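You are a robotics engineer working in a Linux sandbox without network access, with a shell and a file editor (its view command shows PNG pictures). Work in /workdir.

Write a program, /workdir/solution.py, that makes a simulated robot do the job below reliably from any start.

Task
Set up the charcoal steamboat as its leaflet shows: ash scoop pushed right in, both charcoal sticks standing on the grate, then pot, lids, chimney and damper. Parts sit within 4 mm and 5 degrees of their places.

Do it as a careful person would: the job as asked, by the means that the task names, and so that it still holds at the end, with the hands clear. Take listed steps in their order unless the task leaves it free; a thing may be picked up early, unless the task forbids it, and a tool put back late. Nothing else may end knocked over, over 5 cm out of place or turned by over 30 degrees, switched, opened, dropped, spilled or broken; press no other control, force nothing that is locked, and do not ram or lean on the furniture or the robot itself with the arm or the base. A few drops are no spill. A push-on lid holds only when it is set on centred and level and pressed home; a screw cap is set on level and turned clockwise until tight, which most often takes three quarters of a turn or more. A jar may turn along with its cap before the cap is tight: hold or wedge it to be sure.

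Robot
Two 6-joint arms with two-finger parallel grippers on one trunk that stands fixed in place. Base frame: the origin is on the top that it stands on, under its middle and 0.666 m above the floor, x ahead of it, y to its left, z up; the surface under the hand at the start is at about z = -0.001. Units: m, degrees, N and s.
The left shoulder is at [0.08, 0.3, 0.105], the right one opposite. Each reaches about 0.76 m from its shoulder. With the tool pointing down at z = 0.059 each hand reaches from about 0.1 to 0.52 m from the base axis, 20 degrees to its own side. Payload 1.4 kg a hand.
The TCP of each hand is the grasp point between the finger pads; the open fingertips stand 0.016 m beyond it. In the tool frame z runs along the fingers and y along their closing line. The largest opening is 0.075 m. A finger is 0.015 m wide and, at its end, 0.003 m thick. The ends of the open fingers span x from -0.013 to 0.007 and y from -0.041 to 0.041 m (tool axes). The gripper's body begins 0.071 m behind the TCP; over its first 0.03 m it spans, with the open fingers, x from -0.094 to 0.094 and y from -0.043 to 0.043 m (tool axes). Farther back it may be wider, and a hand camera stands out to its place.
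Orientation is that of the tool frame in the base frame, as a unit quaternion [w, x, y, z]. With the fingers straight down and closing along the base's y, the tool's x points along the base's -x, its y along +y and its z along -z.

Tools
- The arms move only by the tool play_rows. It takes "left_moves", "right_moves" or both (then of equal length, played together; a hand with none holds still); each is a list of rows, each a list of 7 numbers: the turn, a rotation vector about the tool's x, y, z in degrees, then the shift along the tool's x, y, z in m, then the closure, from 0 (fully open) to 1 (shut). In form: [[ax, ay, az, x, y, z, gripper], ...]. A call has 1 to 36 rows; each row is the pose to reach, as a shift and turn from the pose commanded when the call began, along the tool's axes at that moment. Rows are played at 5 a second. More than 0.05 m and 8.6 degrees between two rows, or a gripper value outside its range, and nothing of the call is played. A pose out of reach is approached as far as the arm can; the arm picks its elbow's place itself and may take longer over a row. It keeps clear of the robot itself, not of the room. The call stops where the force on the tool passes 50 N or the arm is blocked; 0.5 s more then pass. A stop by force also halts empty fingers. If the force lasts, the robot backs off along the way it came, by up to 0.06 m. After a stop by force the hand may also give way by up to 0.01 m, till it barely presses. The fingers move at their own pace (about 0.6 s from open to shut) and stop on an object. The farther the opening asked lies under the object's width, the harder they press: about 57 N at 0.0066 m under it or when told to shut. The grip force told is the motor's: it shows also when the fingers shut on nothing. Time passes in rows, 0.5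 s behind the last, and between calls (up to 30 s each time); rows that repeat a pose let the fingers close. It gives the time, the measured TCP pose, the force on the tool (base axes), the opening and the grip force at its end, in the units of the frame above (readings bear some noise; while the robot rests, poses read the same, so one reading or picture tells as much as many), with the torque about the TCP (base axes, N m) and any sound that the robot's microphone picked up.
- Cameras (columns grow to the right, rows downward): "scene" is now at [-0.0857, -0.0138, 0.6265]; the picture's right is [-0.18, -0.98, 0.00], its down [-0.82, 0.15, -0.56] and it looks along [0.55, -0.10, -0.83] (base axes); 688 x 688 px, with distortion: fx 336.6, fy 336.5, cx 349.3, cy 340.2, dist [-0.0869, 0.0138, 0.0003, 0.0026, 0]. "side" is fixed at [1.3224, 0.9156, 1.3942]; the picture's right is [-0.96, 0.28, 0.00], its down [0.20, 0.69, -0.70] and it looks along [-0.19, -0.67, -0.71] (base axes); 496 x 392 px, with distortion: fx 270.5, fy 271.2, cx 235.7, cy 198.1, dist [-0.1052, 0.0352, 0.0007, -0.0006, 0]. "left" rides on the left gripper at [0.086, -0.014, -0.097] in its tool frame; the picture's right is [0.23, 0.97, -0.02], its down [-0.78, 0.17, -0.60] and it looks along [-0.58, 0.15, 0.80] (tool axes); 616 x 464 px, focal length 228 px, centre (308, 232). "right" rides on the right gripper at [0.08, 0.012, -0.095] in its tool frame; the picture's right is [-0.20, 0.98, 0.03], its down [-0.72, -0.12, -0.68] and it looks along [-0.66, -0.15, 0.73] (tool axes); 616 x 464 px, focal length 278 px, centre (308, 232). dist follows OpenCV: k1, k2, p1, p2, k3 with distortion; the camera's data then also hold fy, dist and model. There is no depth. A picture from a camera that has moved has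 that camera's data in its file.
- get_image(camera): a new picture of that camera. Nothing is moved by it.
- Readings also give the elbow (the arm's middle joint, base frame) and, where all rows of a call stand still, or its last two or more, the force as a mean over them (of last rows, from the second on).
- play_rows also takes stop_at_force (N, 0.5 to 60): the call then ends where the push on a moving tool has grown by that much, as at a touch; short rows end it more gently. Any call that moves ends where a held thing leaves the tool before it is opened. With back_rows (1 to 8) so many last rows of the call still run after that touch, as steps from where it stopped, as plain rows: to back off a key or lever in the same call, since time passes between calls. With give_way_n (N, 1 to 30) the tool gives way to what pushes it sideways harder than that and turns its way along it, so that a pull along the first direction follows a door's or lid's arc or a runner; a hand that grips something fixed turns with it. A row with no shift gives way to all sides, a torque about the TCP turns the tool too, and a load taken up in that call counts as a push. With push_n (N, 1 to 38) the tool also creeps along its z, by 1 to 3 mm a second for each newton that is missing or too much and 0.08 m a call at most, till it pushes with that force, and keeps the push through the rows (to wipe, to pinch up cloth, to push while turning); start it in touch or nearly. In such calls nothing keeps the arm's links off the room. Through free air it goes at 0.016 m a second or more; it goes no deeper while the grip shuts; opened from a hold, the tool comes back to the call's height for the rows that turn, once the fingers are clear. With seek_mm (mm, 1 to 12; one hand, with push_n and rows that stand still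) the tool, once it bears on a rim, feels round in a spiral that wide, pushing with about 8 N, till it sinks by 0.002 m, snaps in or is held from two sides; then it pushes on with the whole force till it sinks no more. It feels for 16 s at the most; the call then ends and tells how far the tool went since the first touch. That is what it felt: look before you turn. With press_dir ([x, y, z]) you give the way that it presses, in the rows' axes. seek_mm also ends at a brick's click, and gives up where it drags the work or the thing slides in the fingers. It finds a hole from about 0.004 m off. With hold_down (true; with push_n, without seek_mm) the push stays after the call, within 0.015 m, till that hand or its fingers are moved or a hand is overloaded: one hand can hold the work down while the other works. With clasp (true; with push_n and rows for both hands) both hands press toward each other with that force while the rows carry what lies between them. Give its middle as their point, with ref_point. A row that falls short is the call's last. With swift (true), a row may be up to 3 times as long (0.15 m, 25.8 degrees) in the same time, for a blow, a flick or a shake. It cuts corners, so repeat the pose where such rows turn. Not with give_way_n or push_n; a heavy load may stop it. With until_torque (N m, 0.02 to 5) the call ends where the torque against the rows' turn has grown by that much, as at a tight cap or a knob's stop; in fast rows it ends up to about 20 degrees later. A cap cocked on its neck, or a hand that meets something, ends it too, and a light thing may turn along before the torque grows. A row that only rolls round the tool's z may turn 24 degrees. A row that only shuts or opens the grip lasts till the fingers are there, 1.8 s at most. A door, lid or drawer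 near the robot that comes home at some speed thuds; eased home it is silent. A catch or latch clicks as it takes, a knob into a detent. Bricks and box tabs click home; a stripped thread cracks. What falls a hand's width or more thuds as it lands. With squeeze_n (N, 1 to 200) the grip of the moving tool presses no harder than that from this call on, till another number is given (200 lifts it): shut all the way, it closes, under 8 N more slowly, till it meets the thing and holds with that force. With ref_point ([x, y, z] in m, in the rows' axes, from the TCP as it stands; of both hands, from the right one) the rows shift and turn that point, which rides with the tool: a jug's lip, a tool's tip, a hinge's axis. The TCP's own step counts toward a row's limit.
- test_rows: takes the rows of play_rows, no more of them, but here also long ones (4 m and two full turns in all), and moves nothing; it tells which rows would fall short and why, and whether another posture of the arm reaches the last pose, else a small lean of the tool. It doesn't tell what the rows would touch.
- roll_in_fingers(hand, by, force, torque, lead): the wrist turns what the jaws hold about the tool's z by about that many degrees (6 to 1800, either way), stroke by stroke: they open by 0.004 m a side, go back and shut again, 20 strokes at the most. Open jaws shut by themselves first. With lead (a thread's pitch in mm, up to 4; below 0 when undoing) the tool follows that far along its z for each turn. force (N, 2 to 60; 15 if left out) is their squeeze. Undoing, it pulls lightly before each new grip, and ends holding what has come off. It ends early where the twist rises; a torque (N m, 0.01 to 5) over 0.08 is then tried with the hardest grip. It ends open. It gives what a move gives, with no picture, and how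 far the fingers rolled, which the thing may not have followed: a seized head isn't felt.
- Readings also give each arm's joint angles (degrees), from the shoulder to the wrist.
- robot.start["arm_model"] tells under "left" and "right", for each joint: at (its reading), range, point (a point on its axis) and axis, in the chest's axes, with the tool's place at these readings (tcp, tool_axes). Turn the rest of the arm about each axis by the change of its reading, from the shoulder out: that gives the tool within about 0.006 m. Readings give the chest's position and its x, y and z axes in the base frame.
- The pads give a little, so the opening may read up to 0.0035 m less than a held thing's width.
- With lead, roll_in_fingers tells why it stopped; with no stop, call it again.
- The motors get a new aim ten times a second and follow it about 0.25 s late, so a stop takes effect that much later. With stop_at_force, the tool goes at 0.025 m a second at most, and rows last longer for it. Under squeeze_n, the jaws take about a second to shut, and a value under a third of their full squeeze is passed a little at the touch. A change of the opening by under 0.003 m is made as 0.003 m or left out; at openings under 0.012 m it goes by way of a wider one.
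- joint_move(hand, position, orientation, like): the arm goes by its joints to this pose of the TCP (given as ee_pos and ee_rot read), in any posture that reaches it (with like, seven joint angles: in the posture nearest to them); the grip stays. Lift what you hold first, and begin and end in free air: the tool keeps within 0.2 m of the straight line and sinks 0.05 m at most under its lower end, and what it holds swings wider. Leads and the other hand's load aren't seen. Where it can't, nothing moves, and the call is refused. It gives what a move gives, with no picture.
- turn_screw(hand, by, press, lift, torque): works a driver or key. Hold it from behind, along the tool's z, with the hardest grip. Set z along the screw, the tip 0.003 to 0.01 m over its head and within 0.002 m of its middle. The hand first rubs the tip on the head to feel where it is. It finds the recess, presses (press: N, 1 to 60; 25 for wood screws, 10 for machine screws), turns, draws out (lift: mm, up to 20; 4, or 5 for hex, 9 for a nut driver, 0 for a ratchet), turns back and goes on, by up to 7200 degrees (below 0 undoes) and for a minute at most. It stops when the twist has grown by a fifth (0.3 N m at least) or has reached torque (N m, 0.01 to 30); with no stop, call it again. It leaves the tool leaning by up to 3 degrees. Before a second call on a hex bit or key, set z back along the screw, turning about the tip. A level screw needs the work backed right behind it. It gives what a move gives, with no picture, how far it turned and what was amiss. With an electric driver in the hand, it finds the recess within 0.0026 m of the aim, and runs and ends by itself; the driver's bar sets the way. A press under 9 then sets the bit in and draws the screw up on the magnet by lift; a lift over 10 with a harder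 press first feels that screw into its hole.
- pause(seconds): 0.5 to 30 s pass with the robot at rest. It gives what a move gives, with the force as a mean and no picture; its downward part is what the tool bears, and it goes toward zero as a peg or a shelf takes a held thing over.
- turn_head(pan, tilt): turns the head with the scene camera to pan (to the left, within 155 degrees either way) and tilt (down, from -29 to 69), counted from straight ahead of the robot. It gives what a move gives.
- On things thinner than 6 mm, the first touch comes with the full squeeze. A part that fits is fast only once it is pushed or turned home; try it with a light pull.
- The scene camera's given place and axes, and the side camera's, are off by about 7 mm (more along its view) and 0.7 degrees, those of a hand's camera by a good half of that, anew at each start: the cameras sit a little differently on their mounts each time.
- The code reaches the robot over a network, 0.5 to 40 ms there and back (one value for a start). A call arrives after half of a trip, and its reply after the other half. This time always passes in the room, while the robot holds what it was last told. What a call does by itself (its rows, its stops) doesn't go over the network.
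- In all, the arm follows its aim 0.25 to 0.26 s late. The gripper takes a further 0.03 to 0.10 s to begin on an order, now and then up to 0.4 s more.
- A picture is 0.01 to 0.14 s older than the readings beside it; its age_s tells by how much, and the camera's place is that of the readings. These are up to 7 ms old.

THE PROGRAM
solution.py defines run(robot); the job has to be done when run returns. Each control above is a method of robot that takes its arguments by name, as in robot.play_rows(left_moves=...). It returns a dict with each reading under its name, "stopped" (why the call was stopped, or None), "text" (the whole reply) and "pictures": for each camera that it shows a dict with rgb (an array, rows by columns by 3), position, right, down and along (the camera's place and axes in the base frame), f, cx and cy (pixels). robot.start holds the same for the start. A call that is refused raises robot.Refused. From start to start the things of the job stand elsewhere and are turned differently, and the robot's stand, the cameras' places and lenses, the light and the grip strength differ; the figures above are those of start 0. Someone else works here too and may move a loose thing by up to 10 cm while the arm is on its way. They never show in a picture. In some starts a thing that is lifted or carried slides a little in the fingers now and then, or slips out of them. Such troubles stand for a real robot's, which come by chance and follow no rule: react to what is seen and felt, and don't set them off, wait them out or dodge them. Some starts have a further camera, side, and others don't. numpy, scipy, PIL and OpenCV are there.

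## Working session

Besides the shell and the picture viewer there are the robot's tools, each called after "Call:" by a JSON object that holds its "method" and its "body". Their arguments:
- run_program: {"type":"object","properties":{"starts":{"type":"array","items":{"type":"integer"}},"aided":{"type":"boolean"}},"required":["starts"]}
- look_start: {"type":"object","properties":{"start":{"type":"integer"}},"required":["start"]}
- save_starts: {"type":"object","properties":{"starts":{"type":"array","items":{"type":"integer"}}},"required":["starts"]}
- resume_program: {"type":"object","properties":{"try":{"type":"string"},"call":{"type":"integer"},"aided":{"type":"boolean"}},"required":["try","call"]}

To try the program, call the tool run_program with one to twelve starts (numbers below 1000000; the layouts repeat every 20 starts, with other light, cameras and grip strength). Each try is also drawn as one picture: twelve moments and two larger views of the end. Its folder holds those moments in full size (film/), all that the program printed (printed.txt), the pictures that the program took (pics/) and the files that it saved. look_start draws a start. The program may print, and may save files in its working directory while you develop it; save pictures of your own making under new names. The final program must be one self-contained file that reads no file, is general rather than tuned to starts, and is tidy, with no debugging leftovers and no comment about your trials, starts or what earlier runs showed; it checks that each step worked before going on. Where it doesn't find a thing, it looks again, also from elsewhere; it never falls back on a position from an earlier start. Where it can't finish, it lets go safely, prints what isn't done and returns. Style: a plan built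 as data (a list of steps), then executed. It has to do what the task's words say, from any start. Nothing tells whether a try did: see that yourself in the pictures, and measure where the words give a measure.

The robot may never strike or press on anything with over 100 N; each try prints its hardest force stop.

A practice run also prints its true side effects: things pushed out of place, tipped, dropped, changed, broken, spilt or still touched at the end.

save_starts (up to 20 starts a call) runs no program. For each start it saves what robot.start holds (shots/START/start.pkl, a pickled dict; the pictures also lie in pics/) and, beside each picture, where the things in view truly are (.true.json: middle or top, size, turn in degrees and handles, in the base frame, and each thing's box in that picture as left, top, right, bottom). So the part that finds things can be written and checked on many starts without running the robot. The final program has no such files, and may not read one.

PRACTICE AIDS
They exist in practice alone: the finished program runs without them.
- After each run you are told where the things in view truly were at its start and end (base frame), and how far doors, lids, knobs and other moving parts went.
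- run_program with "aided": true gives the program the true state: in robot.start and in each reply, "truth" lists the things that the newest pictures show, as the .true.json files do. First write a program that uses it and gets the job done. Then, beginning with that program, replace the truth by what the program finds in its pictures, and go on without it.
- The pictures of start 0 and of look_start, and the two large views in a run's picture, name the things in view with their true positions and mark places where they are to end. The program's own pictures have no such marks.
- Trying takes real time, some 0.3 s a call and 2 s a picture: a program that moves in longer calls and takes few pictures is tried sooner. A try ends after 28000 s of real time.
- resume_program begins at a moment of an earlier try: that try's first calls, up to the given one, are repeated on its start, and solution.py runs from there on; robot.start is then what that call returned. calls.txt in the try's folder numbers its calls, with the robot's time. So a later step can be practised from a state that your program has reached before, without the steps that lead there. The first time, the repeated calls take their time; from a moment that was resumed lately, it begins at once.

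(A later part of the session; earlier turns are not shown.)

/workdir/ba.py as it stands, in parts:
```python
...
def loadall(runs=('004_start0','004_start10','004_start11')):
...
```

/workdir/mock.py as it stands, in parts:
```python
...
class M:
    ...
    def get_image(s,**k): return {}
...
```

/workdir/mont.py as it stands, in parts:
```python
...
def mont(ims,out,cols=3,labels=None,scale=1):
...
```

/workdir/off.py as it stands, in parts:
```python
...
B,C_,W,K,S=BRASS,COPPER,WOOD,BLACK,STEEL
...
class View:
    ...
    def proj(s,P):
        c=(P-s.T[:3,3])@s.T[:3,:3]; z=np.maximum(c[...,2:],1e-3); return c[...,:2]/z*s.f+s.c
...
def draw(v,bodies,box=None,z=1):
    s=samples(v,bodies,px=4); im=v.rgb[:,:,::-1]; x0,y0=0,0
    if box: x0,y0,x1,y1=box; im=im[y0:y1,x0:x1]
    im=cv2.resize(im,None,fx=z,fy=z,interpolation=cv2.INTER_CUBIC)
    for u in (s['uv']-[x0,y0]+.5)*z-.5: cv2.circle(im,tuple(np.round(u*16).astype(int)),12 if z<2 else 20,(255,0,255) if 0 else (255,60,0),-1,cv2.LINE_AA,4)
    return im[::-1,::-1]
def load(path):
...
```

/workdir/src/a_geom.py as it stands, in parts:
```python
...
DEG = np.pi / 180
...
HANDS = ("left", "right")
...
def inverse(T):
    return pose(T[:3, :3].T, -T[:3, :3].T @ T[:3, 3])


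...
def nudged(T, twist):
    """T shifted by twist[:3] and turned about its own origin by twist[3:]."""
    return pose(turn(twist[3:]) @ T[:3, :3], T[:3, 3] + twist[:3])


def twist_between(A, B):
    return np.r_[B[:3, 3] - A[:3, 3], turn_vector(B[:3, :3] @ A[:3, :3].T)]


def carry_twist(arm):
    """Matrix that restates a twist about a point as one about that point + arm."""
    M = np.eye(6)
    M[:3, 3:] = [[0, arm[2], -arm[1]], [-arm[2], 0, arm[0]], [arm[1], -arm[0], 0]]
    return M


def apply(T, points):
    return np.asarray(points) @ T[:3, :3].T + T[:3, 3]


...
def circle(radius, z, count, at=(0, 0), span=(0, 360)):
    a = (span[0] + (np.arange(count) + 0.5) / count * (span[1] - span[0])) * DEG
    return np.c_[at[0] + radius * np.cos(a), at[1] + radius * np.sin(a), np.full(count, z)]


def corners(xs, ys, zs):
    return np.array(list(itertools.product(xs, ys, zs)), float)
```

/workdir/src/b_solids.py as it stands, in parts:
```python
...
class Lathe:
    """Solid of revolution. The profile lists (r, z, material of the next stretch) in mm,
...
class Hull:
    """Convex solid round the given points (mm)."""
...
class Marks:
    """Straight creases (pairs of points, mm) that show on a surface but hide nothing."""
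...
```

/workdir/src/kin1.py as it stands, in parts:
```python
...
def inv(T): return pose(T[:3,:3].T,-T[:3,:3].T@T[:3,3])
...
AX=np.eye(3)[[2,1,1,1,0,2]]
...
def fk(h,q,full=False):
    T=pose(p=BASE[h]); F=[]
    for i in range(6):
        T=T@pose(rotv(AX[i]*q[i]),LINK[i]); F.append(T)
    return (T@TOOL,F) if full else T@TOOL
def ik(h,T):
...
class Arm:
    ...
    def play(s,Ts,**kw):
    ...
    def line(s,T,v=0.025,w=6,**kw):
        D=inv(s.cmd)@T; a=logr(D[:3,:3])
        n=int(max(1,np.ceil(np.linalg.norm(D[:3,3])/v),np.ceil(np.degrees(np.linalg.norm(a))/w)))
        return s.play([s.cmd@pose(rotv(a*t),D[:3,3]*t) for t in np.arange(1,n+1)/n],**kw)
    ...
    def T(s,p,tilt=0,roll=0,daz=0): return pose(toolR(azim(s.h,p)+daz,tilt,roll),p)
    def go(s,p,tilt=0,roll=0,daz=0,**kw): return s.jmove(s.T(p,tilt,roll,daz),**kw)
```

View /workdir/v/a.png

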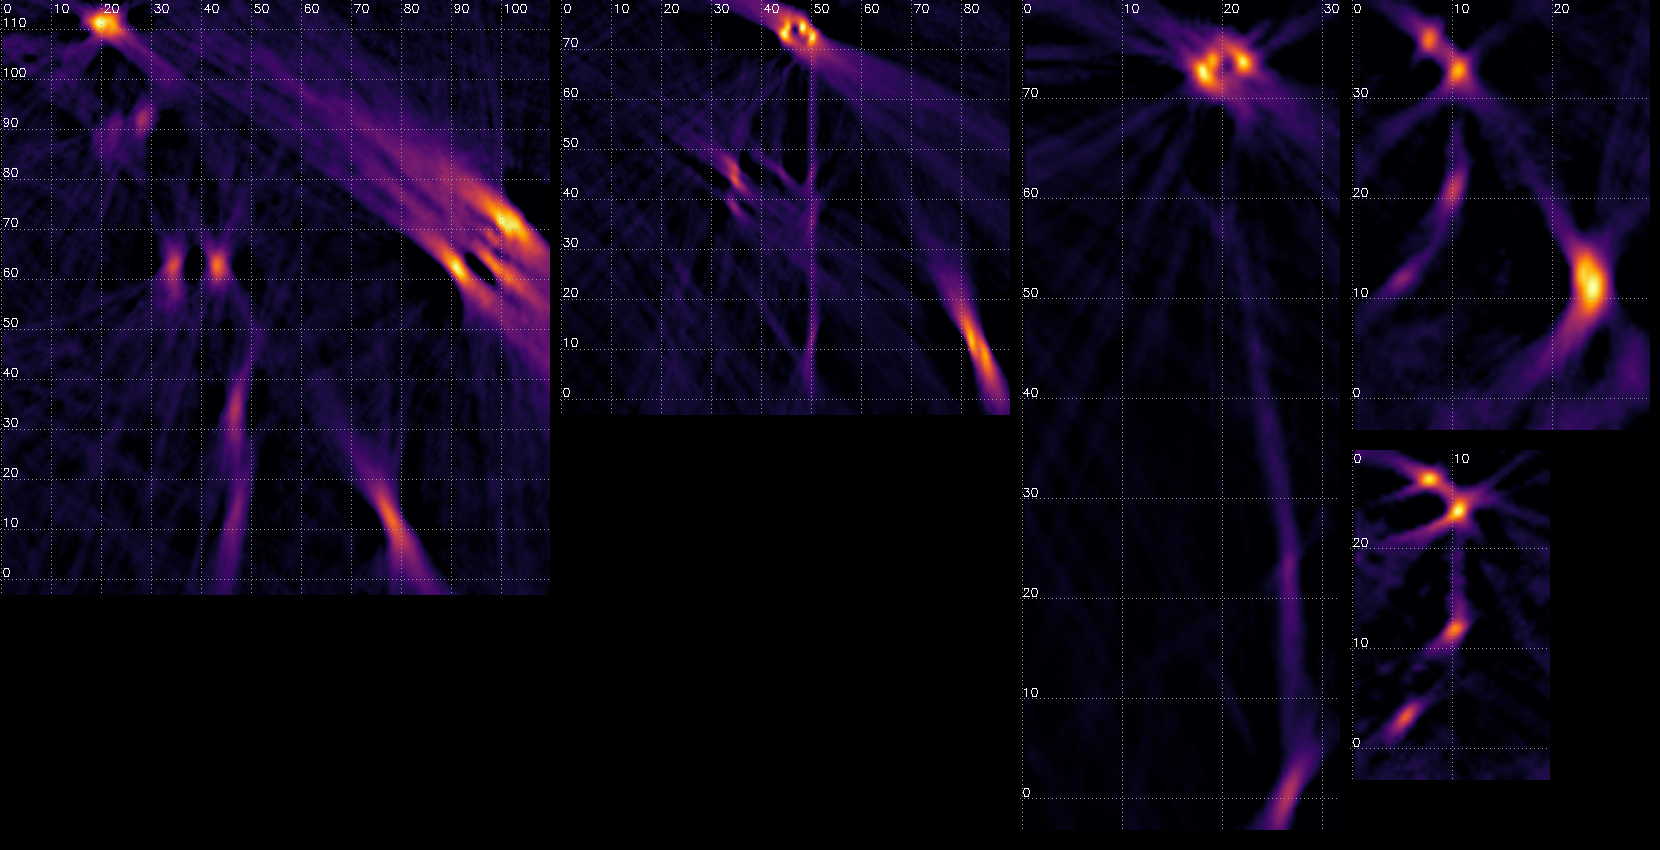

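```bash
cd /workdir; rm v/pv.json; cat > shapes1.py <<'E'
def knob(z,at=(0,0)): return Lathe([(0,z,W),(p('k.r0',5.3),z,W),(p('k.r0',5.3),z+4,W),(p('k.r',10.4),z+p('k.z1',8.5),W),(p('k.r',10.4),z+p('k.z2',20.3),W),(p('k.r2',7.6),z+p('k.H',23.4),W),(0,z+p('k.H',23.4),W)],at)
def rbox(w,y0,y1,z0,z1,c,m): return Hull(np.vstack([corners((-w,w),(y0+c,y1-c),(z0,z1)),corners((c-w,w-c),(y0,y1),(z0,z1))]),m)
dw=p('s.dw',24); dy=-np.sqrt(50.2**2-dw**2); hx,hy,hz,hr=p('p.hx',122),p('p.hy',20),p('p.hz',52),p('p.hr',3)
SH=dict(board=[Hull(corners((-500,500),(-500,500),(-1000,0)),GREEN)],
stand=[Lathe([(0,0,B),(p('s.R',84.8),0,B),(p('s.R',84.8),p('s.h0',7.5),B),(p('s.R1',82),p('s.h',10),B),(p('s.ro',50),p('s.h',10),B),(p('s.ro',50),p('s.H0',72),B),(p('s.r1',48.4),p('s.H',74.1),B),(p('s.r2',46),p('s.H',74.1),B),(p('s.ri',44.8),p('s.H1',73),B),(p('s.ri',44.8),p('s.zl',44),B),(p('s.rl',35),p('s.zl',44),B),(p('s.rl',35),p('s.zl0',38),B),(45,38,B),(45,10,B),(0,10,B)]),
  Marks([[(s*dw,dy,12),(s*dw,dy,34)] for s in (1,-1)])]+[Hull(corners((s*p('s.x0',21),s*p('s.x1',23.5)),(-38,p('s.y0',28)),(10,p('s.zr',17))),B) for s in (1,-1)]+[Hull(corners((-23,23),(p('s.y0',28),p('s.y1',31)),(10,p('s.zb',20))),B)],
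grate=[Lathe([(0,0,K),(p('g.R',42.9),0,K),(p('g.R',42.9),p('g.h',5),K),(p('g.r',6),p('g.h',5),K),(p('g.r',6),p('g.H',46.8),K),(0,p('g.H',46.8),K)]),
  Marks([[(-l,s*y,p('g.h',5)),(l,s*y,p('g.h',5))] for s in (1,-1) for y,l in ((p('g.y0',13),30),(p('g.y1',17),30),(p('g.y2',26),22),(p('g.y3',30),22))])],
stick=[Hull(np.vstack([circle(p('c.R',14.45),z,6) for z in (0,p('c.H',42.9))]),K)],
pot=[Lathe([(0,10,C_),(52,10,C_),(52,0,C_),(56,0,C_),(56,10,C_),(p('p.r0',79),p('p.zb',10),B),(p('p.r1',93),57,B),(p('p.R',103),p('p.z0',61),B),(p('p.R',103),p('p.z1',70),B),(p('p.ri',99.5),p('p.z2',71),B),(p('p.ri2',99),p('p.zl',62),C_),(p('p.rl',91),p('p.zl',62),C_),(77,13,C_),(p('p.rc',46),13,C_),(p('p.rc',46),p('p.zc',34),C_),(p('p.rc2',35),58,C_),(p('p.rd',42),59,C_),(p('p.rd',42),p('p.zl',62),C_),(p('p.re',34),62,C_),(p('p.rf',23),88,B),(p('p.rg',28),p('p.zg0',89),B),(p('p.rg',28),p('p.zg',92),B),(p('p.rn',22),p('p.zg',92),C_),(p('p.rn',22),p('p.H0',109),C_),(p('p.rn1',20.7),p('p.H',110),C_),(p('p.rn2',19),p('p.H',110),C_),(19,70,C_),(0,70,C_)])]
 +[rod(a,b,hr,B) for s in (1,-1) for a,b in (((s*hx,-hy,hz),(s*hx,hy,hz)),((s*92,p('p.hy0',22),p('p.hz0',50)),(s*hx,hy,hz)),((s*92,-p('p.hy0',22),p('p.hz0',50)),(s*hx,-hy,hz)))],
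lid=[Lathe([(p('l.r',37),0,C_),(p('l.R',97.2),0,C_),(p('l.R',97.2),p('l.h',3),C_),(p('l.r',38),p('l.h',3),C_)],cut=.9),knob(p('l.h',3),(0,-p('l.k',63.3)))],
chimney=[Lathe([(24,0,B),(p('h.R',27),0,B),(p('h.R',27),p('h.z0',23),B),(p('h.r',21),p('h.z1',60),B),(p('h.r',21),70,B),(p('h.r1',22),71.5,B),(p('h.r1',22),p('h.H',73.2),B),(p('h.ri',18.3),p('h.H',73.2),B),(18.3,60,B),(24,23,B)])],
damper=[Lathe([(0,0,C_),(16,0,C_),(16,p('d.z0',9),C_),(p('d.R',24.1),p('d.z0',9),C_),(p('d.R',24.1),p('d.z1',11.6),C_),(0,p('d.z1',11.6),C_)]),knob(p('d.z2',11.7))],
scoop=[rbox(p('o.w',19),p('o.y0',-12),p('o.y1',60.5),p('o.z0',1),p('o.h',18),2,S),rbox(p('o.kw',8.3),-p('o.y2',60.5),p('o.ky',-40.7),p('o.kz',1),p('o.H',26.5),1.5,W),Hull(corners((-p('o.sw',4.5),p('o.sw',4.5)),(-40,-12),(p('o.s0',8),p('o.s1',11))),S)])
E
cat > t4.py <<'E'
from ba import *
D=loadall()
def zoom(d,i,name,r,z=3):
    _,_,vs,bodies=D[d]; v=vs[i]; b=[b for b in bodies if b.name==name][0]; u=v.proj(b.T[:3,3]+[0,0,.02 if name!='stand' else .04]); x,y=np.clip(u,r,[616-r,464-r]).astype(int)
    return cv2.resize(draw(v,bodies,(x-r,y-r,x+r,y+r),z),(600,600))
mont([zoom(*a) for a in eval(sys.argv[1])],'v/a.png')
E
python3 ba.py 4 3 3 2 2 1.5 | tail -2;  python3 t4.py "[(0,22,'stand',100),(1,24,'stand',100),(0,6,'pot',170,2),(1,29,'scoop',120),(1,13,'grate',90),(0,0,'pot',120)]"
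```

```text
med 0.27686931565654604 0.9049607774637152
{'s.dw': 21.8, 'p.hx': 119.1, 'p.hy': 18.6, 'p.hz': 51.2, 'p.hr': 3.3, 's.R': 84.7, 's.h0': 9.0, 's.R1': 82.0, 's.h': 12.0, 's.ro': 50.1, 's.H0': 72.4, 's.r1': 48.2, 's.H': 74.5, 's.r2': 45.4, 's.ri': 45.3, 's.H1': 74.4, 's.zl': 44.8, 's.rl': 34.8, 's.zl0': 38.2, 's.x0': 21.5, 's.x1': 23.3, 's.y0': 28.0, 's.zr': 19.6, 's.y1': 28.9, 's.zb': 17.7, 'g.R': 42.5, 'g.h': 5.6, 'g.r': 5.7, 'g.H': 46.1, 'g.y0': 15.1, 'g.y1': 15.1, 'g.y2': 27.7, 'g.y3': 32.3, 'c.H': 42.8, 'c.R': 14.3, 'p.r0': 80.1, 'p.zb': 8.3, 'p.r1': 94.6, 'p.R': 102.8, 'p.z0': 61.2, 'p.z1': 71.2, 'p.ri': 100.3, 'p.z2': 71.1, 'p.ri2': 100.5, 'p.zl': 61.9, 'p.rl': 91.1, 'p.rc': 46.8, 'p.zc': 34.5, 'p.rc2': 36.0, 'p.rd': 43.0, 'p.re': 34.8, 'p.rf': 22.6, 'p.rg': 27.8, 'p.zg0': 90.9, 'p.zg': 91.5, 'p.rn': 22.9, 'p.H0': 109.6, 'p.rn1': 19.6, 'p.H': 110.8, 'p.rn2': 19.7, 'p.hy0': 21.7, 'p.hz0': 45.0, 'l.r': 37.2, 'l.R': 96.7, 'l.h': 3.5, 'l.k': 63.3, 'k.r0': 5.5, 'k.r': 10.4, 'k.z1': 8.7, 'k.z2': 20.2, 'k.r2': 8.0, 'k.H': 23.0, 'h.R': 26.6, 'h.z0': 25.0, 'h.r': 21.4, 'h.z1': 57.4, 'h.r1': 22.1, 'h.H': 73.7, 'h.ri': 18.8, 'd.z0': 10.0, 'd.R': 23.9, 'd.z1': 11.7, 'd.z2': 12.5, 'o.w': 18.8, 'o.y0': -12.2, 'o.y1': 60.3, 'o.z0': 0.6, 'o.h': 17.8, 'o.kw': 8.4, 'o.y2': 60.8, 'o.ky': -40.4, 'o.kz': 1.6, 'o.H': 25.9, 'o.sw': 3.8, 'o.s0': 7.9, 'o.s1': 9.4}
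```

View /workdir/v/a.png

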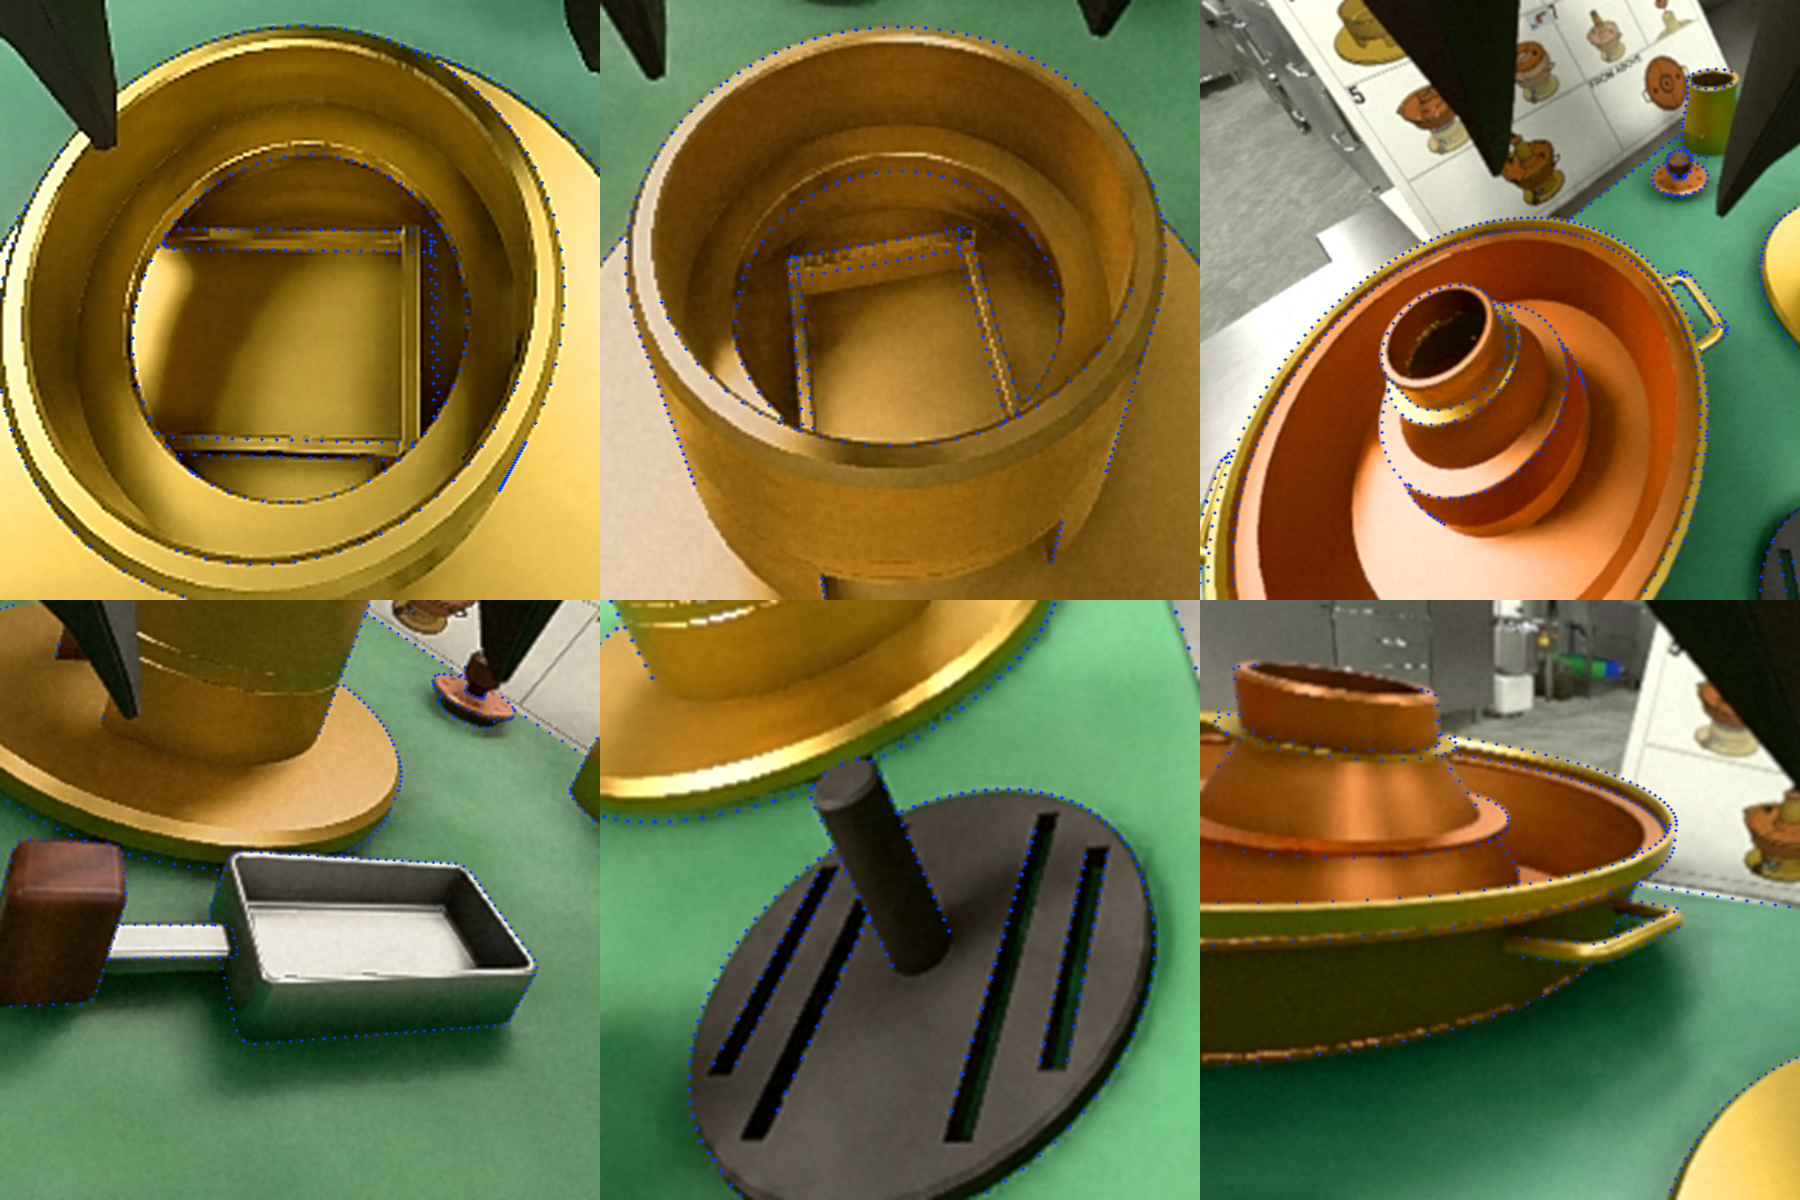

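```bash
cd /workdir; python3 - <<'E'
import json
P=json.load(open('v/pv.json')); P.update({'s.y0':22,'s.y1':25,'s.zb':22,'s.zr':21,'g.y1':19.6,'p.hz':45,'p.hx':122,'s.r2':46.2,'s.H1':73.3,'s.ri':45,'p.rn1':21,'p.rn2':19.5}); json.dump(P,open('v/pv.json','w'))
s=open('shapes1.py').read()
s=s.replace("(p('s.R',84.8),0,B),","(p('s.R0',83),0,B),(p('s.R',84.8),2,B),")
open('shapes1.py','w').write(s)
E
python3 ba.py 2.5 2 2 1.5 1.5| tail -2
cat > kfit.py <<'E'
exec(open('src/a_geom.py').read())
import pickle,importlib.util
np.set_printoptions(precision=2,suppress=True,linewidth=200)
K={}; exec(open('src/kin1.py').read(),K); fk,ik,AX=K['fk'],K['ik'],K['AX']
MASS=[(1,[0,0,.13],1.5),(2,[.12,0,.055],1.0),(3,[.04,0,-.06],.47),(4,[0,0,0],.4),(5,[0,0,-.08],.7)]
def feats(v):
    h=v['h']; tool=v['tool']; q=ik(h,tool)[0]; T,F=fk(h,q,True); c=v['T0'][:3,3]
    A=np.array([f[:3,:3]@a for f,a in zip(F,AX)]); P=np.array([f[:3,3] for f in F]); Jq=np.vstack([np.cross(A,c-P).T,A.T])
    tau=np.array([sum(A[i]@np.cross(apply(F[k],p)-P[i],[0,0,-9.81*m]) for k,p,m in MASS if k>=i) for i in range(6)])
    err=ik(h,v['cmd'])[0]-q; v['tau']=tau; v['q']=q; v['err']=err; v['Jq']=Jq
    R=tool[:3,:3]; RR=np.kron(np.eye(2),R)
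    tilt=np.hstack([carry_twist(c-f[:3,3])[:,3:]@f[:3,:3] for f in F[:5]]); link=np.hstack([np.vstack([f[:3,:3],np.zeros((3,3))]) for f in F[:5]])
    return dict(off=Jq*2*DEG,eye=RR*np.r_[[.003]*3,[.4*DEG]*3],flex=Jq*tau*np.array([1,.2,.2,1,1,1])*DEG,play=Jq*np.tanh(tau/.05)*.5*DEG,dirn=Jq*np.tanh(err/.001)*.3*DEG,
      base=carry_twist(c-P[0])*np.r_[[.002]*3,[.5*DEG]*3],gain=Jq*(q-[0,0,0,-1,0,0])*.02,ecc=np.hstack([Jq*np.sin(q),Jq*np.cos(q)])*DEG,ecc2=np.hstack([Jq*np.sin(2*q),Jq*np.cos(2*q)])*DEG*.5,tilt=tilt*.5*DEG,link=link*.002,
      tcp=(carry_twist(c-tool[:3,3])@RR)[:,3:]*2*DEG)
sets=[]
for n in (0,10,11):
    V=pickle.load(open(f'v/K004_start{n}.pkl','rb'))
    for h in HANDS:
        vs=[v for v in V if v['h']==h]; Xm=vs[0]['X']; Xm=nudged(Xm,np.mean([twist_between(Xm,v['X']) for v in vs],0))
        for v in vs: v['tool']=v['T0']@inverse(Xm); v['f']=feats(v); v['e']=twist_between(v['T0'],v['T']); v['C']=np.linalg.inv(v['H']+1e-3*np.eye(6))
        sets.append([v for v in vs if np.sqrt(np.trace(v['C'][:3,:3]))<.0012])
def fit(keys,show=False,js=.15):
    out=[]
    for vs in sets:
        As=[np.hstack([v['f'][k] for k in keys]) for v in vs]; Ws=[np.linalg.inv(v['C']+v['Jq']@v['Jq'].T*(js*DEG)**2+np.diag([.0003**2]*3+[.001**2]*3)) for v in vs]
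        H=sum(A.T@W@A for A,W in zip(As,Ws))+np.eye(As[0].shape[1]); g=sum(A.T@W@v['e'] for A,W,v in zip(As,Ws,vs)); x=np.linalg.solve(H,g); r=[]
        for A,W,v in zip(As,Ws,vs):
            e=v['e']-A@np.linalg.solve(H-A.T@W@A,g-A.T@W@v['e']); r.append(carry_twist(v['tool'][:3,3]-v['T0'][:3,3])@e); v['res']=v['e']-A@x
        r=np.array(r); out+=[np.sqrt(np.mean(r[:,:3]**2))*1000,np.sqrt(np.mean(r[:,3:]**2))/DEG]
        if show: print(*[f'{k}{y}' for k,y in zip(keys,np.split(x,np.cumsum([vs[0]['f'][k].shape[1] for k in keys])))])
    print(np.array(out),keys)
if __name__=='__main__':
    print([len(s) for s in sets]); b=['off','eye']; fit(b)
    for k in ['flex','play','dirn','base','gain','ecc','ecc2','tilt','link','tcp']: fit(b+[k])
    b+=['flex','play']
    for k in ['dirn','base','gain','ecc','ecc2','tilt','link','tcp']: fit(b+[k])
    fit(b+['dirn'],True)
E
python3 kfit.py
```

```text
med 0.2719234416307667 0.9040168998872282
{'s.dw': 21.8, 'p.hx': 120.8, 'p.hy': 19.2, 'p.hz': 45.0, 'p.hr': 3.5, 's.R0': 81.6, 's.R': 84.6, 's.h0': 9.1, 's.R1': 82.0, 's.h': 11.8, 's.ro': 50.1, 's.H0': 72.2, 's.r1': 48.2, 's.H': 74.4, 's.r2': 45.5, 's.ri': 45.3, 's.H1': 74.2, 's.zl': 44.7, 's.rl': 34.8, 's.zl0': 38.1, 's.x0': 21.5, 's.x1': 23.3, 's.y0': 22.2, 's.zr': 19.5, 's.y1': 24.9, 's.zb': 23.3, 'g.R': 42.5, 'g.h': 5.5, 'g.r': 5.7, 'g.H': 46.1, 'g.y0': 15.1, 'g.y1': 19.7, 'g.y2': 27.7, 'g.y3': 32.3, 'c.H': 42.7, 'c.R': 14.3, 'p.r0': 80.2, 'p.zb': 8.3, 'p.r1': 94.6, 'p.R': 102.8, 'p.z0': 61.1, 'p.z1': 71.1, 'p.ri': 100.3, 'p.z2': 71.0, 'p.ri2': 100.7, 'p.zl': 61.9, 'p.rl': 91.2, 'p.rc': 46.8, 'p.zc': 34.4, 'p.rc2': 36.6, 'p.rd': 43.0, 'p.re': 34.8, 'p.rf': 22.6, 'p.rg': 27.8, 'p.zg0': 90.8, 'p.zg': 91.5, 'p.rn': 23.0, 'p.H0': 109.5, 'p.rn1': 19.7, 'p.H': 110.9, 'p.rn2': 19.8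, 'p.hy0': 20.6, 'p.hz0': 47.4, 'l.r': 37.2, 'l.R': 96.7, 'l.h': 3.4, 'l.k': 63.3, 'k.r0': 5.5, 'k.r': 10.4, 'k.z1': 8.7, 'k.z2': 20.3, 'k.r2': 8.0, 'k.H': 23.0, 'h.R': 26.6, 'h.z0': 24.9, 'h.r': 21.4, 'h.z1': 57.3, 'h.r1': 22.1, 'h.H': 73.7, 'h.ri': 18.8, 'd.z0': 9.9, 'd.R': 23.8, 'd.z1': 11.7, 'd.z2': 12.4, 'o.w': 18.7, 'o.y0': -12.1, 'o.y1': 60.3, 'o.z0': 0.4, 'o.h': 17.7, 'o.kw': 8.4, 'o.y2': 60.7, 'o.ky': -40.3, 'o.kz': 1.5, 'o.H': 25.7, 'o.sw': 3.8, 'o.s0': 7.7, 'o.s1': 9.2}
[22, 22, 19, 19, 21, 21]
[3.38 0.44 2.36 0.26 2.51 0.34 3.52 0.41 1.85 0.42 1.98 0.45] ['off', 'eye']
[2.7  0.48 2.15 0.26 2.47 0.35 3.5  0.42 1.79 0.41 1.87 0.45] ['off', 'eye', 'flex']
[3.37 0.45 2.35 0.27 2.5  0.35 3.5  0.45 1.86 0.42 1.96 0.45] ['off', 'eye', 'play']
[3.64 0.42 2.41 0.28 2.68 0.38 3.53 0.44 1.93 0.44 2.07 0.47] ['off', 'eye', 'dirn']
[0.79 0.18 0.82 0.22 0.88 0.21 0.85 0.24 0.82 0.29 1.22 0.26] ['off', 'eye', 'base']
[2.66 0.54 1.72 0.37 2.34 0.37 2.66 0.56 1.59 0.45 1.81 0.46] ['off', 'eye', 'gain']
[2.71 0.54 1.73 0.38 2.34 0.38 2.78 0.57 1.59 0.46 1.85 0.46] ['off', 'eye', 'ecc']
[2.87 0.54 1.75 0.38 2.38 0.38 2.91 0.56 1.6  0.46 1.85 0.47] ['off', 'eye', 'ecc2']
[2.83 0.42 2.03 0.26 2.14 0.35 2.8  0.38 1.76 0.41 1.94 0.43] ['off', 'eye', 'tilt']
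[2.49 0.32 1.98 0.22 1.69 0.27 2.53 0.29 1.74 0.41 1.72 0.45] ['off', 'eye', 'link']
[3.37 0.44 2.36 0.27 2.51 0.34 3.52 0.42 1.84 0.42 1.98 0.45] ['off', 'eye', 'tcp']
[2.81 0.49 2.23 0.28 2.61 0.38 3.56 0.53 1.9  0.43 1.97 0.46] ['off', 'eye', 'flex', 'play', 'dirn']
[0.76 0.16 0.69 0.2  0.91 0.2  0.81 0.28 0.76 0.28 1.22 0.26] ['off', 'eye', 'flex', 'play', 'base']
[2.61 0.48 1.5  0.35 2.38 0.38 2.55 0.56 1.52 0.44 1.8  0.47] ['off', 'eye', 'flex', 'play', 'gain']
[2.57 0.48 1.51 0.36 2.37 0.39 2.49 0.55 1.54 0.45 1.83 0.48] ['off', 'eye', 'flex', 'play', 'ecc']
[2.65 0.47 1.55 0.36 2.4  0.39 2.82 0.57 1.56 0.46 1.83 0.48] ['off', 'eye', 'flex', 'play', 'ecc2']
[2.25 0.47 1.8  0.24 2.2  0.35 2.84 0.41 1.68 0.4  1.87 0.44] ['off', 'eye', 'flex', 'play', 'tilt']
[2.37 0.33 1.9  0.2  1.71 0.27 2.52 0.38 1.66 0.4  1.68 0.45] ['off', 'eye', 'flex', 'play', 'link']
[2.69 0.49 2.14 0.26 2.45 0.36 3.51 0.49 1.8  0.41 1.87 0.45] ['off', 'eye', 'flex', 'play', 'tcp']
off[-0.48 -1.19  3.17 -1.64 -0.14  1.19] eye[-1.41 -0.06 -0.8  -0.05 -1.16 -0.18] flex[ 0.    0.57 -3.57  1.11 -0.48 -0.  ] play[ 0.   -0.3   0.79 -0.41  0.85 -0.  ] dirn[ 0.42 -0.57 -0.5  -0.45  1.08 -0.45]
off[-0.47  0.87 -1.26  0.96  0.44  0.17] eye[-0.9   1.23 -0.16 -0.9   0.14 -0.41] flex[ 0.   -0.3   1.14  0.31  0.41  0.  ] play[ 0.    0.22 -0.31  0.1   0.15  0.  ] dirn[ 0.04  0.01  0.51  0.31 -0.22 -0.  ]
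off[ 0.04 -0.59  1.5  -1.   -0.59  0.57] eye[-1.19  0.06 -0.35 -0.34 -1.17 -0.09] flex[ 0.    0.19 -1.04  0.01 -1.16  0.  ] play[ 0.   -0.15  0.37 -0.24 -0.21  0.  ] dirn[ 0.54  0.09 -0.59 -1.15 -0.89 -0.56]
off[ 0.94 -0.65  1.77 -2.15 -1.29  1.18] eye[ 1.6  -0.43 -4.9  -0.9   0.55 -0.04] flex[ 0.    0.01 -0.59 -0.25 -0.44 -0.  ] play[ 0.   -0.16  0.44  0.24  0.24 -0.  ] dirn[-0.41  0.21  1.1  -0.3  -0.09 -0.33]
off[-0.22  0.17 -1.49  0.56  0.78 -0.3 ] eye[-0.94 -0.31  0.7  -1.33  0.27  0.18] flex[ 0.    0.09  2.5  -0.53 -0.51  0.  ] play[ 0.    0.24 -0.37  0.14  0.3   0.  ] dirn[-0.3  -0.1  -0.07  0.01  0.25 -0.19]
off[ 0.36 -0.26  1.2  -0.93 -0.47  0.49] eye[-0.55  0.64 -0.7  -0.66  0.1  -0.32] flex[ 0.    0.23 -1.08  0.26  0.07  0.  ] play[ 0.   -0.06  0.3  -0.23 -0.72  0.  ] dirn[ 0.04 -0.1  -0.28 -0.17 -0.49 -0.4 ]
[2.81 0.49 2.23 0.28 2.61 0.38 3.56 0.53 1.9  0.43 1.97 0.46] ['off', 'eye', 'flex', 'play', 'dirn']
```

```bash
cd /workdir; sed -i 's/np.r_\[\[.002\]\*3,\[.5\*DEG\]\*3\],gain/np.r_[[.01]*3,[2*DEG]*3],gain/' kfit.py; cat > t5.py <<'E'
from kfit import *
b=['base','eye']; fit(b); b+=['off']; fit(b,js=.08)
for k in ['flex','play','dirn','gain','ecc','ecc2','tilt','link','tcp']: fit(b+[k],js=.08)
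b+=['flex']
for k in ['play','dirn','gain','ecc','ecc2','tilt','link','tcp']: fit(b+[k],js=.08)
fit(b+['play','gain'],True,js=.08)
for vs in sets[:1]+sets[4:5]:
    for v in vs[:12]: print(np.linalg.solve(v['Jq'],v['res'])/DEG,v['tau'],v['err']/DEG)
E
python3 t5.py
```

```text
[3.37 0.58 2.32 0.53 3.44 0.56 3.76 0.68 2.04 0.59 1.38 0.27] ['base', 'eye']
[0.74 0.18 0.74 0.22 0.84 0.21 0.82 0.24 0.78 0.28 1.23 0.26] ['base', 'eye', 'off']
[0.71 0.16 0.69 0.2  0.87 0.21 0.7  0.27 0.74 0.28 1.21 0.26] ['base', 'eye', 'off', 'flex']
[0.72 0.16 0.71 0.21 0.87 0.21 0.91 0.25 0.8  0.28 1.26 0.26] ['base', 'eye', 'off', 'play']
[0.77 0.16 0.74 0.22 0.89 0.21 0.84 0.23 0.82 0.28 1.25 0.26] ['base', 'eye', 'off', 'dirn']
[0.7  0.15 0.71 0.18 0.86 0.2  0.68 0.27 0.71 0.28 1.24 0.28] ['base', 'eye', 'off', 'gain']
[0.72 0.15 0.75 0.18 0.9  0.21 0.7  0.27 0.75 0.27 1.27 0.27] ['base', 'eye', 'off', 'ecc']
[0.74 0.16 0.77 0.19 0.93 0.22 0.73 0.27 0.75 0.27 1.28 0.28] ['base', 'eye', 'off', 'ecc2']
[0.74 0.18 0.75 0.23 0.86 0.22 0.67 0.24 0.76 0.29 1.24 0.27] ['base', 'eye', 'off', 'tilt']
[0.79 0.18 0.73 0.22 0.88 0.21 0.63 0.24 0.71 0.28 1.2  0.26] ['base', 'eye', 'off', 'link']
[0.74 0.18 0.74 0.22 0.84 0.22 0.82 0.24 0.78 0.28 1.23 0.26] ['base', 'eye', 'off', 'tcp']
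[0.72 0.16 0.67 0.2  0.89 0.2  0.77 0.28 0.74 0.28 1.22 0.26] ['base', 'eye', 'off', 'flex', 'play']
[0.75 0.16 0.67 0.21 0.91 0.2  0.72 0.26 0.79 0.28 1.21 0.26] ['base', 'eye', 'off', 'flex', 'dirn']
[0.71 0.15 0.73 0.18 0.84 0.18 0.67 0.27 0.7  0.28 1.25 0.27] ['base', 'eye', 'off', 'flex', 'gain']
[0.73 0.15 0.77 0.18 0.85 0.19 0.66 0.27 0.74 0.27 1.28 0.27] ['base', 'eye', 'off', 'flex', 'ecc']
[0.76 0.16 0.78 0.19 0.84 0.19 0.74 0.28 0.75 0.27 1.29 0.27] ['base', 'eye', 'off', 'flex', 'ecc2']
[0.72 0.16 0.7  0.2  0.89 0.21 0.57 0.27 0.73 0.28 1.23 0.27] ['base', 'eye', 'off', 'flex', 'tilt']
[0.74 0.16 0.66 0.19 0.9  0.2  0.58 0.26 0.69 0.28 1.2  0.26] ['base', 'eye', 'off', 'flex', 'link']
[0.71 0.16 0.69 0.2  0.87 0.21 0.7  0.27 0.74 0.28 1.21 0.26] ['base', 'eye', 'off', 'flex', 'tcp']
base[-1.12  0.29  0.14  0.14 -0.46  0.11] eye[-0.79 -0.25  0.13 -0.03  0.52 -0.04] off[ 0.11  0.1   0.09 -1.36 -0.76  0.72] flex[ 0.    0.15 -0.02  0.34 -0.03  0.  ] play[ 0.    0.03  0.02 -0.34  0.1   0.  ] gain[ 0.01  0.06  0.08  0.07 -0.52 -0.09]
base[ 1.02 -0.08 -0.38 -0.16 -0.07 -0.11] eye[-1.06  1.54 -0.28 -0.34 -0.14 -0.45] off[-0.11 -0.32  0.06  1.4   0.6  -0.12] flex[ 0.    0.22 -0.19 -0.05  0.28  0.  ] play[ 0.   -0.08  0.01  0.66  0.26  0.  ] gain[ 0.06 -0.1  -0.09 -0.68 -0.7  -0.07]
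base[-0.67  0.37  0.52  0.22 -0.47  0.17] eye[-0.77  0.27  0.87 -1.16  0.15 -0.14] off[ 0.17  0.1   0.36 -1.6  -1.37  0.39] flex[ 0.    0.18  0.23  0.66 -0.17 -0.  ] play[ 0.    0.02  0.09 -0.39  0.4  -0.  ] gain[-0.14 -0.1   0.1   0.5   0.14 -0.17]
base[-1.01  0.61 -0.21  0.13 -0.32  0.06] eye[ 1.57 -0.4  -2.67 -0.91  0.04 -0.19] off[ 0.06  0.03 -0.33 -0.83 -1.04  1.9 ] flex[ 0.    0.06  0.72 -0.61 -0.06  0.  ] play[ 0.    0.01 -0.08  0.19  0.37  0.  ] gain[ 0.13  0.03 -0.32 -0.75  0.11 -0.06]
base[ 0.53 -0.01 -0.38  0.17 -0.55 -0.1 ] eye[-0.66 -0.25  0.83 -0.92  0.09  0.14] off[-0.1   0.12 -0.55  0.81  0.44 -0.24] flex[0.   0.15 0.35 0.31 0.2  0.  ] play[ 0.    0.43 -0.14  0.2   0.18  0.  ] gain[-0.06  0.15  0.25  0.15 -0.45 -0.05]
base[-0.16  0.04  0.17 -0.06 -0.71  0.03] eye[-0.28  0.6   0.61 -1.06 -0.67 -0.31] off[ 0.03  0.2   0.71 -0.79  0.    0.58] flex[ 0.    0.35 -0.47  0.5  -0.04  0.  ] play[ 0.    0.05  0.18 -0.2   0.08  0.  ] gain[-0.06 -0.49 -0.15  0.04 -0.34 -0.02]
[0.71 0.15 0.73 0.18 0.86 0.18 0.73 0.29 0.7  0.28 1.27 0.28] ['base', 'eye', 'off', 'flex', 'play', 'gain']
[-0.08 -0.02 -0.01 -0.02  0.03  0.02] [ 0.    8.23  6.22  1.06 -0.1  -0.  ] [-0.01  0.33 -0.06 -0.34  0.05  0.38]
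[ 0.13  0.05 -0.09  0.03  0.07 -0.02] [ 0.   11.03  5.75  0.71  0.06 -0.  ] [ 0.01  0.17 -0.46  0.58 -0.32 -0.59]
[ 0.2   0.18 -0.42  0.28 -0.25 -0.14] [ 0.   11.09  5.36  0.42  0.01  0.  ] [-0.02  0.28 -0.48  0.25  0.29 -0.48]
[-0.14  0.17 -0.13  0.07 -0.01 -0.05] [ 0.    9.02  6.21  1.05 -0.02  0.  ] [ 0.22 -0.1  -0.12 -0.02 -0.    0.35]
[-0.14  0.03 -0.09  0.05  0.08  0.07] [ 0.   10.7   5.84  0.77  0.04 -0.  ] [-0.    0.66 -1.26  1.11 -0.27 -0.06]
[ 0.03  0.08 -0.02  0.02 -0.01  0.04] [ 0.    8.95  6.11  0.95 -0.01  0.  ] [ 0.04 -0.04 -0.67  0.43  0.19 -0.34]
[-0.02 -0.24  0.36 -0.26  0.12  0.08] [ 0.    9.74  5.48  0.55 -0.07 -0.  ] [ 0.23 -0.    0.29  0.17  0.22  0.1 ]
[-0.27  0.11 -0.31  0.3   0.38  0.33] [0.   9.12 5.32 0.32 0.01 0.  ] [-0.02 -0.05  0.5  -0.34 -0.12  0.48]
[ 0.16  0.08 -0.12  0.09 -0.01  0.05] [0.   5.17 6.4  1.24 0.02 0.  ] [ 0.04  0.13 -0.23 -0.15 -0.19 -0.27]
[ 0.15  0.09  0.13 -0.18 -0.19 -0.13] [ 0.    7.58  5.5   0.43  0.02 -0.  ] [-0.05  0.46 -0.64  0.55  0.11 -0.27]
[-0.04 -0.08  0.08 -0.02  0.09 -0.14] [ 0.    8.36  5.78  0.75 -0.07  0.  ] [-0.15  0.18 -0.32  0.02  0.35  0.37]
[-0.06  0.13 -0.36  0.22  0.05 -0.09] [0.   8.49 5.77 0.76 0.08 0.  ] [ 0.04  0.33 -0.6   0.37 -0.32  0.17]
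[ 0.08 -0.21  0.24 -0.13 -0.04 -0.08] [ 0.    9.13  5.31  0.24 -0.    0.  ] [-0.21  0.25 -0.31  0.3   0.12  0.45]
[ 0.04  0.38 -0.36  0.2  -0.05  0.01] [0.   7.35 5.31 0.18 0.   0.  ] [-0.08 -0.09  0.03 -0.05  0.11 -0.31]
[-0.17 -0.01  0.08 -0.07 -0.07 -0.06] [0.   6.84 6.   0.85 0.02 0.  ] [ 0.05  0.   -0.1  -0.03 -0.17  0.14]
[ 0.01 -0.08  0.12 -0.13 -0.1  -0.04] [0.   9.   5.45 0.4  0.   0.  ] [ 0.23  0.11 -0.13  0.22 -0.16  0.07]
[-0.03  0.01 -0.    0.01  0.05  0.04] [ 0.    7.72  5.82  0.69 -0.08  0.  ] [-0.08 -0.45  0.52 -0.53  0.4  -0.44]
[-0.05  0.05 -0.12  0.06  0.07  0.02] [ 0.    9.51  5.41  0.37 -0.03 -0.  ] [-0.05  0.52 -0.73  0.79 -0.28 -0.22]
[-0.36 -0.11  0.24 -0.15  0.7   0.66] [ 0.    6.93  5.45  0.47 -0.04  0.  ] [ 0.07  0.24 -0.31  0.11  0.06  0.1 ]
[-0.11  0.15 -0.47  0.31 -0.07 -0.08] [ 0.    6.78  5.29  0.32 -0.02 -0.  ] [ 0.12 -0.14  0.2   0.04 -0.29  0.38]
[ 0.12 -0.31  0.38 -0.24  0.14  0.03] [ 0.    6.75  5.4   0.48 -0.01  0.  ] [-0.07  0.08 -0.22 -0.01 -0.01 -0.14]
[ 0.54  1.27 -1.74  1.26 -1.3  -0.87] [ 0.    6.34  5.62  0.63 -0.02  0.  ] [-0.09  0.03 -0.18 -0.15  0.15  0.33]
[-0.06 -0.46  0.56 -0.41  0.21  0.18] [ 0.    6.09  5.37  0.41 -0.04 -0.  ] [-0.17  0.02 -0.08  0.18  0.32 -0.12]
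[ 0.25 -0.11  0.37 -0.25 -0.39 -0.43] [ 0.    7.92  5.33  0.44 -0.04 -0.  ] [ 0.   -0.22  0.37 -0.07 -0.    0.33]
```

```bash
cd /workdir; cat > src/e3.py <<'E'
def run(robot):
    log=[]; txt=[]
    for h in ('right','left'):
        a=Arm(robot,h); sg=1 if h=='left' else -1
        T=a.cmd.copy();T[2,3]=.155; a.line(T)
        for p,t,ro in (([.3,.13*sg,.17],2,-35*sg),):
            a.go(p,t,ro)
            for g in (0,.3,.6,.85,1):
                a.g=g; r=a.play([a.cmd]*3); im=robot.get_image(camera=h)
                log.append(dict(h=h,cmd=a.cmd.copy(),r=r,im=im,tag='f')); txt.append((g,r[h+'_opening'],r[h+'_gripper_force']))
        a.g=0; a.go([.32,.27*sg,.25],25)
    # feel the board and the stand
    a=Arm(robot,'right'); a.cmd=a.T([.32,-.27,.25],25); a.g=1
    st=[t for t in robot.start['truth'] if 'stand' in t['name']][0]; c=np.array(st['centre'])
    a.go([c[0]+.08,c[1]-.11,.12],5); a.go([c[0]+.08,c[1]-.11,.05],5)
    def rep(r): txt.append((np.round(a.cmd[:3,3],4).tolist(),r['right_ee_pos'],r['right_ft_force'],r['stopped']))
    for i in range(12):
        T=a.cmd.copy(); T[2,3]-=.003; rep(a.line(T))
    T=a.cmd.copy(); T[2,3]=.06; rep(a.line(T))
    for ax in (0,1):
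      for d in (1,1,1,1,-1,-1,-1,-1):
        T=a.cmd.copy(); T[ax,3]+=.001*d; rep(a.line(T))
    T=a.cmd.copy(); T[2,3]=.0; r=a.line(T,v=.004,stop_at_force=12); txt.append(r['text']); rep(r)
    rep(a.play([a.cmd]*2)); T=a.cmd.copy(); T[2,3]+=.03; rep(a.line(T))
    open('out.txt','w').write('\n'.join(map(str,txt)))
    pickle.dump((robot.start,log),open('log.pkl','wb'))
E
cat src/kin1.py src/e3.py > solution.py
```

```text
(no output)
```

Call:
{"method": "run_program", "body": {"starts": [0], "aided": true}}

```text
start 0: the program ran to its end; ended at 53 s after 60 calls; force stops 0; side effects: none; picture: runs/005_start0/film.png
truly, at the start (base frame, m): ash scoop middle [0.269, -0.216, 0.022], turned 79.0 degrees; fire grate middle [0.273, 0.08, 0.03], turned -53.0 degrees; charcoal stick middle [0.209, 0.199, 0.029], turned -32.0 degrees; charcoal stick middle [0.223, 0.254, 0.029], turned 128.0 degrees; steamboat pot middle [0.429, 0.127, 0.058], turned 64.0 degrees; half lid middle [0.423, -0.338, 0.021], turned 150.0 degrees; half lid middle [0.264, -0.363, 0.021], turned -88.0 degrees; chimney middle [0.484, -0.158, 0.042], turned 32.0 degrees; damper middle [0.471, -0.089, 0.025], turned 153.0 degrees; staff t-shirt middle [0.323, 0.432, 0.04], its own corners (two of the hem, then the upper outer ends) [[0.231, 0.425, 0.003], [0.333, 0.45, 0.001], [0.242, 0.309, 0.01], [0.257, 0.491, 0.0]], the middle of its top edge [0.428, 0.397, 0.004], 12% lying open; food tin middle [0.561, 0.398, 0.055], turned -12.0 degrees; steamboat board middle [0.358, -0.08, 0.005], turned -91.0 degrees; steamboat stand middle [0.307, -0.079, 0.042], turned -91.0 degrees; steamboat leaflet middle [0.627, -0.106, 0.113], turned -92.0 degrees; vacuum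 flask middle [0.064, -0.526, 0.126], turned 125.0 degrees
truly, at the end (base frame, m): ash scoop middle [0.269, -0.216, 0.022], turned 79.0 degrees; fire grate middle [0.273, 0.08, 0.03], turned -53.0 degrees; charcoal stick middle [0.209, 0.199, 0.029], turned -32.0 degrees; charcoal stick middle [0.223, 0.254, 0.029], turned 128.0 degrees; steamboat pot middle [0.429, 0.127, 0.058], turned 64.0 degrees; half lid middle [0.423, -0.338, 0.021], turned 150.0 degrees; half lid middle [0.264, -0.363, 0.021], turned -88.0 degrees; chimney middle [0.484, -0.158, 0.042], turned 32.0 degrees; damper middle [0.471, -0.089, 0.025], turned 153.0 degrees; steamboat board middle [0.358, -0.08, 0.005], turned -91.0 degrees; steamboat stand middle [0.307, -0.079, 0.042], turned -91.0 degrees; steamboat leaflet middle [0.627, -0.106, 0.113], turned -92.0 degrees; staff t-shirt middle [0.323, 0.432, 0.04], its own corners (two of the hem, then the upper outer ends) [[0.231, 0.425, 0.003], [0.333, 0.45, 0.001], [0.242, 0.309, 0.01], [0.257, 0.491, 0.0]], the middle of its top edge [0.428, 0.397, 0.004], 12% lying open; food tin middle [0.561, 0.398, 0.055], turned -12.0 degrees
stopped stopped in row 11 (right hand): the force on the tool changed by as much as was asked; the commanded pose now lies on the row's line, as far along as the tool got
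```

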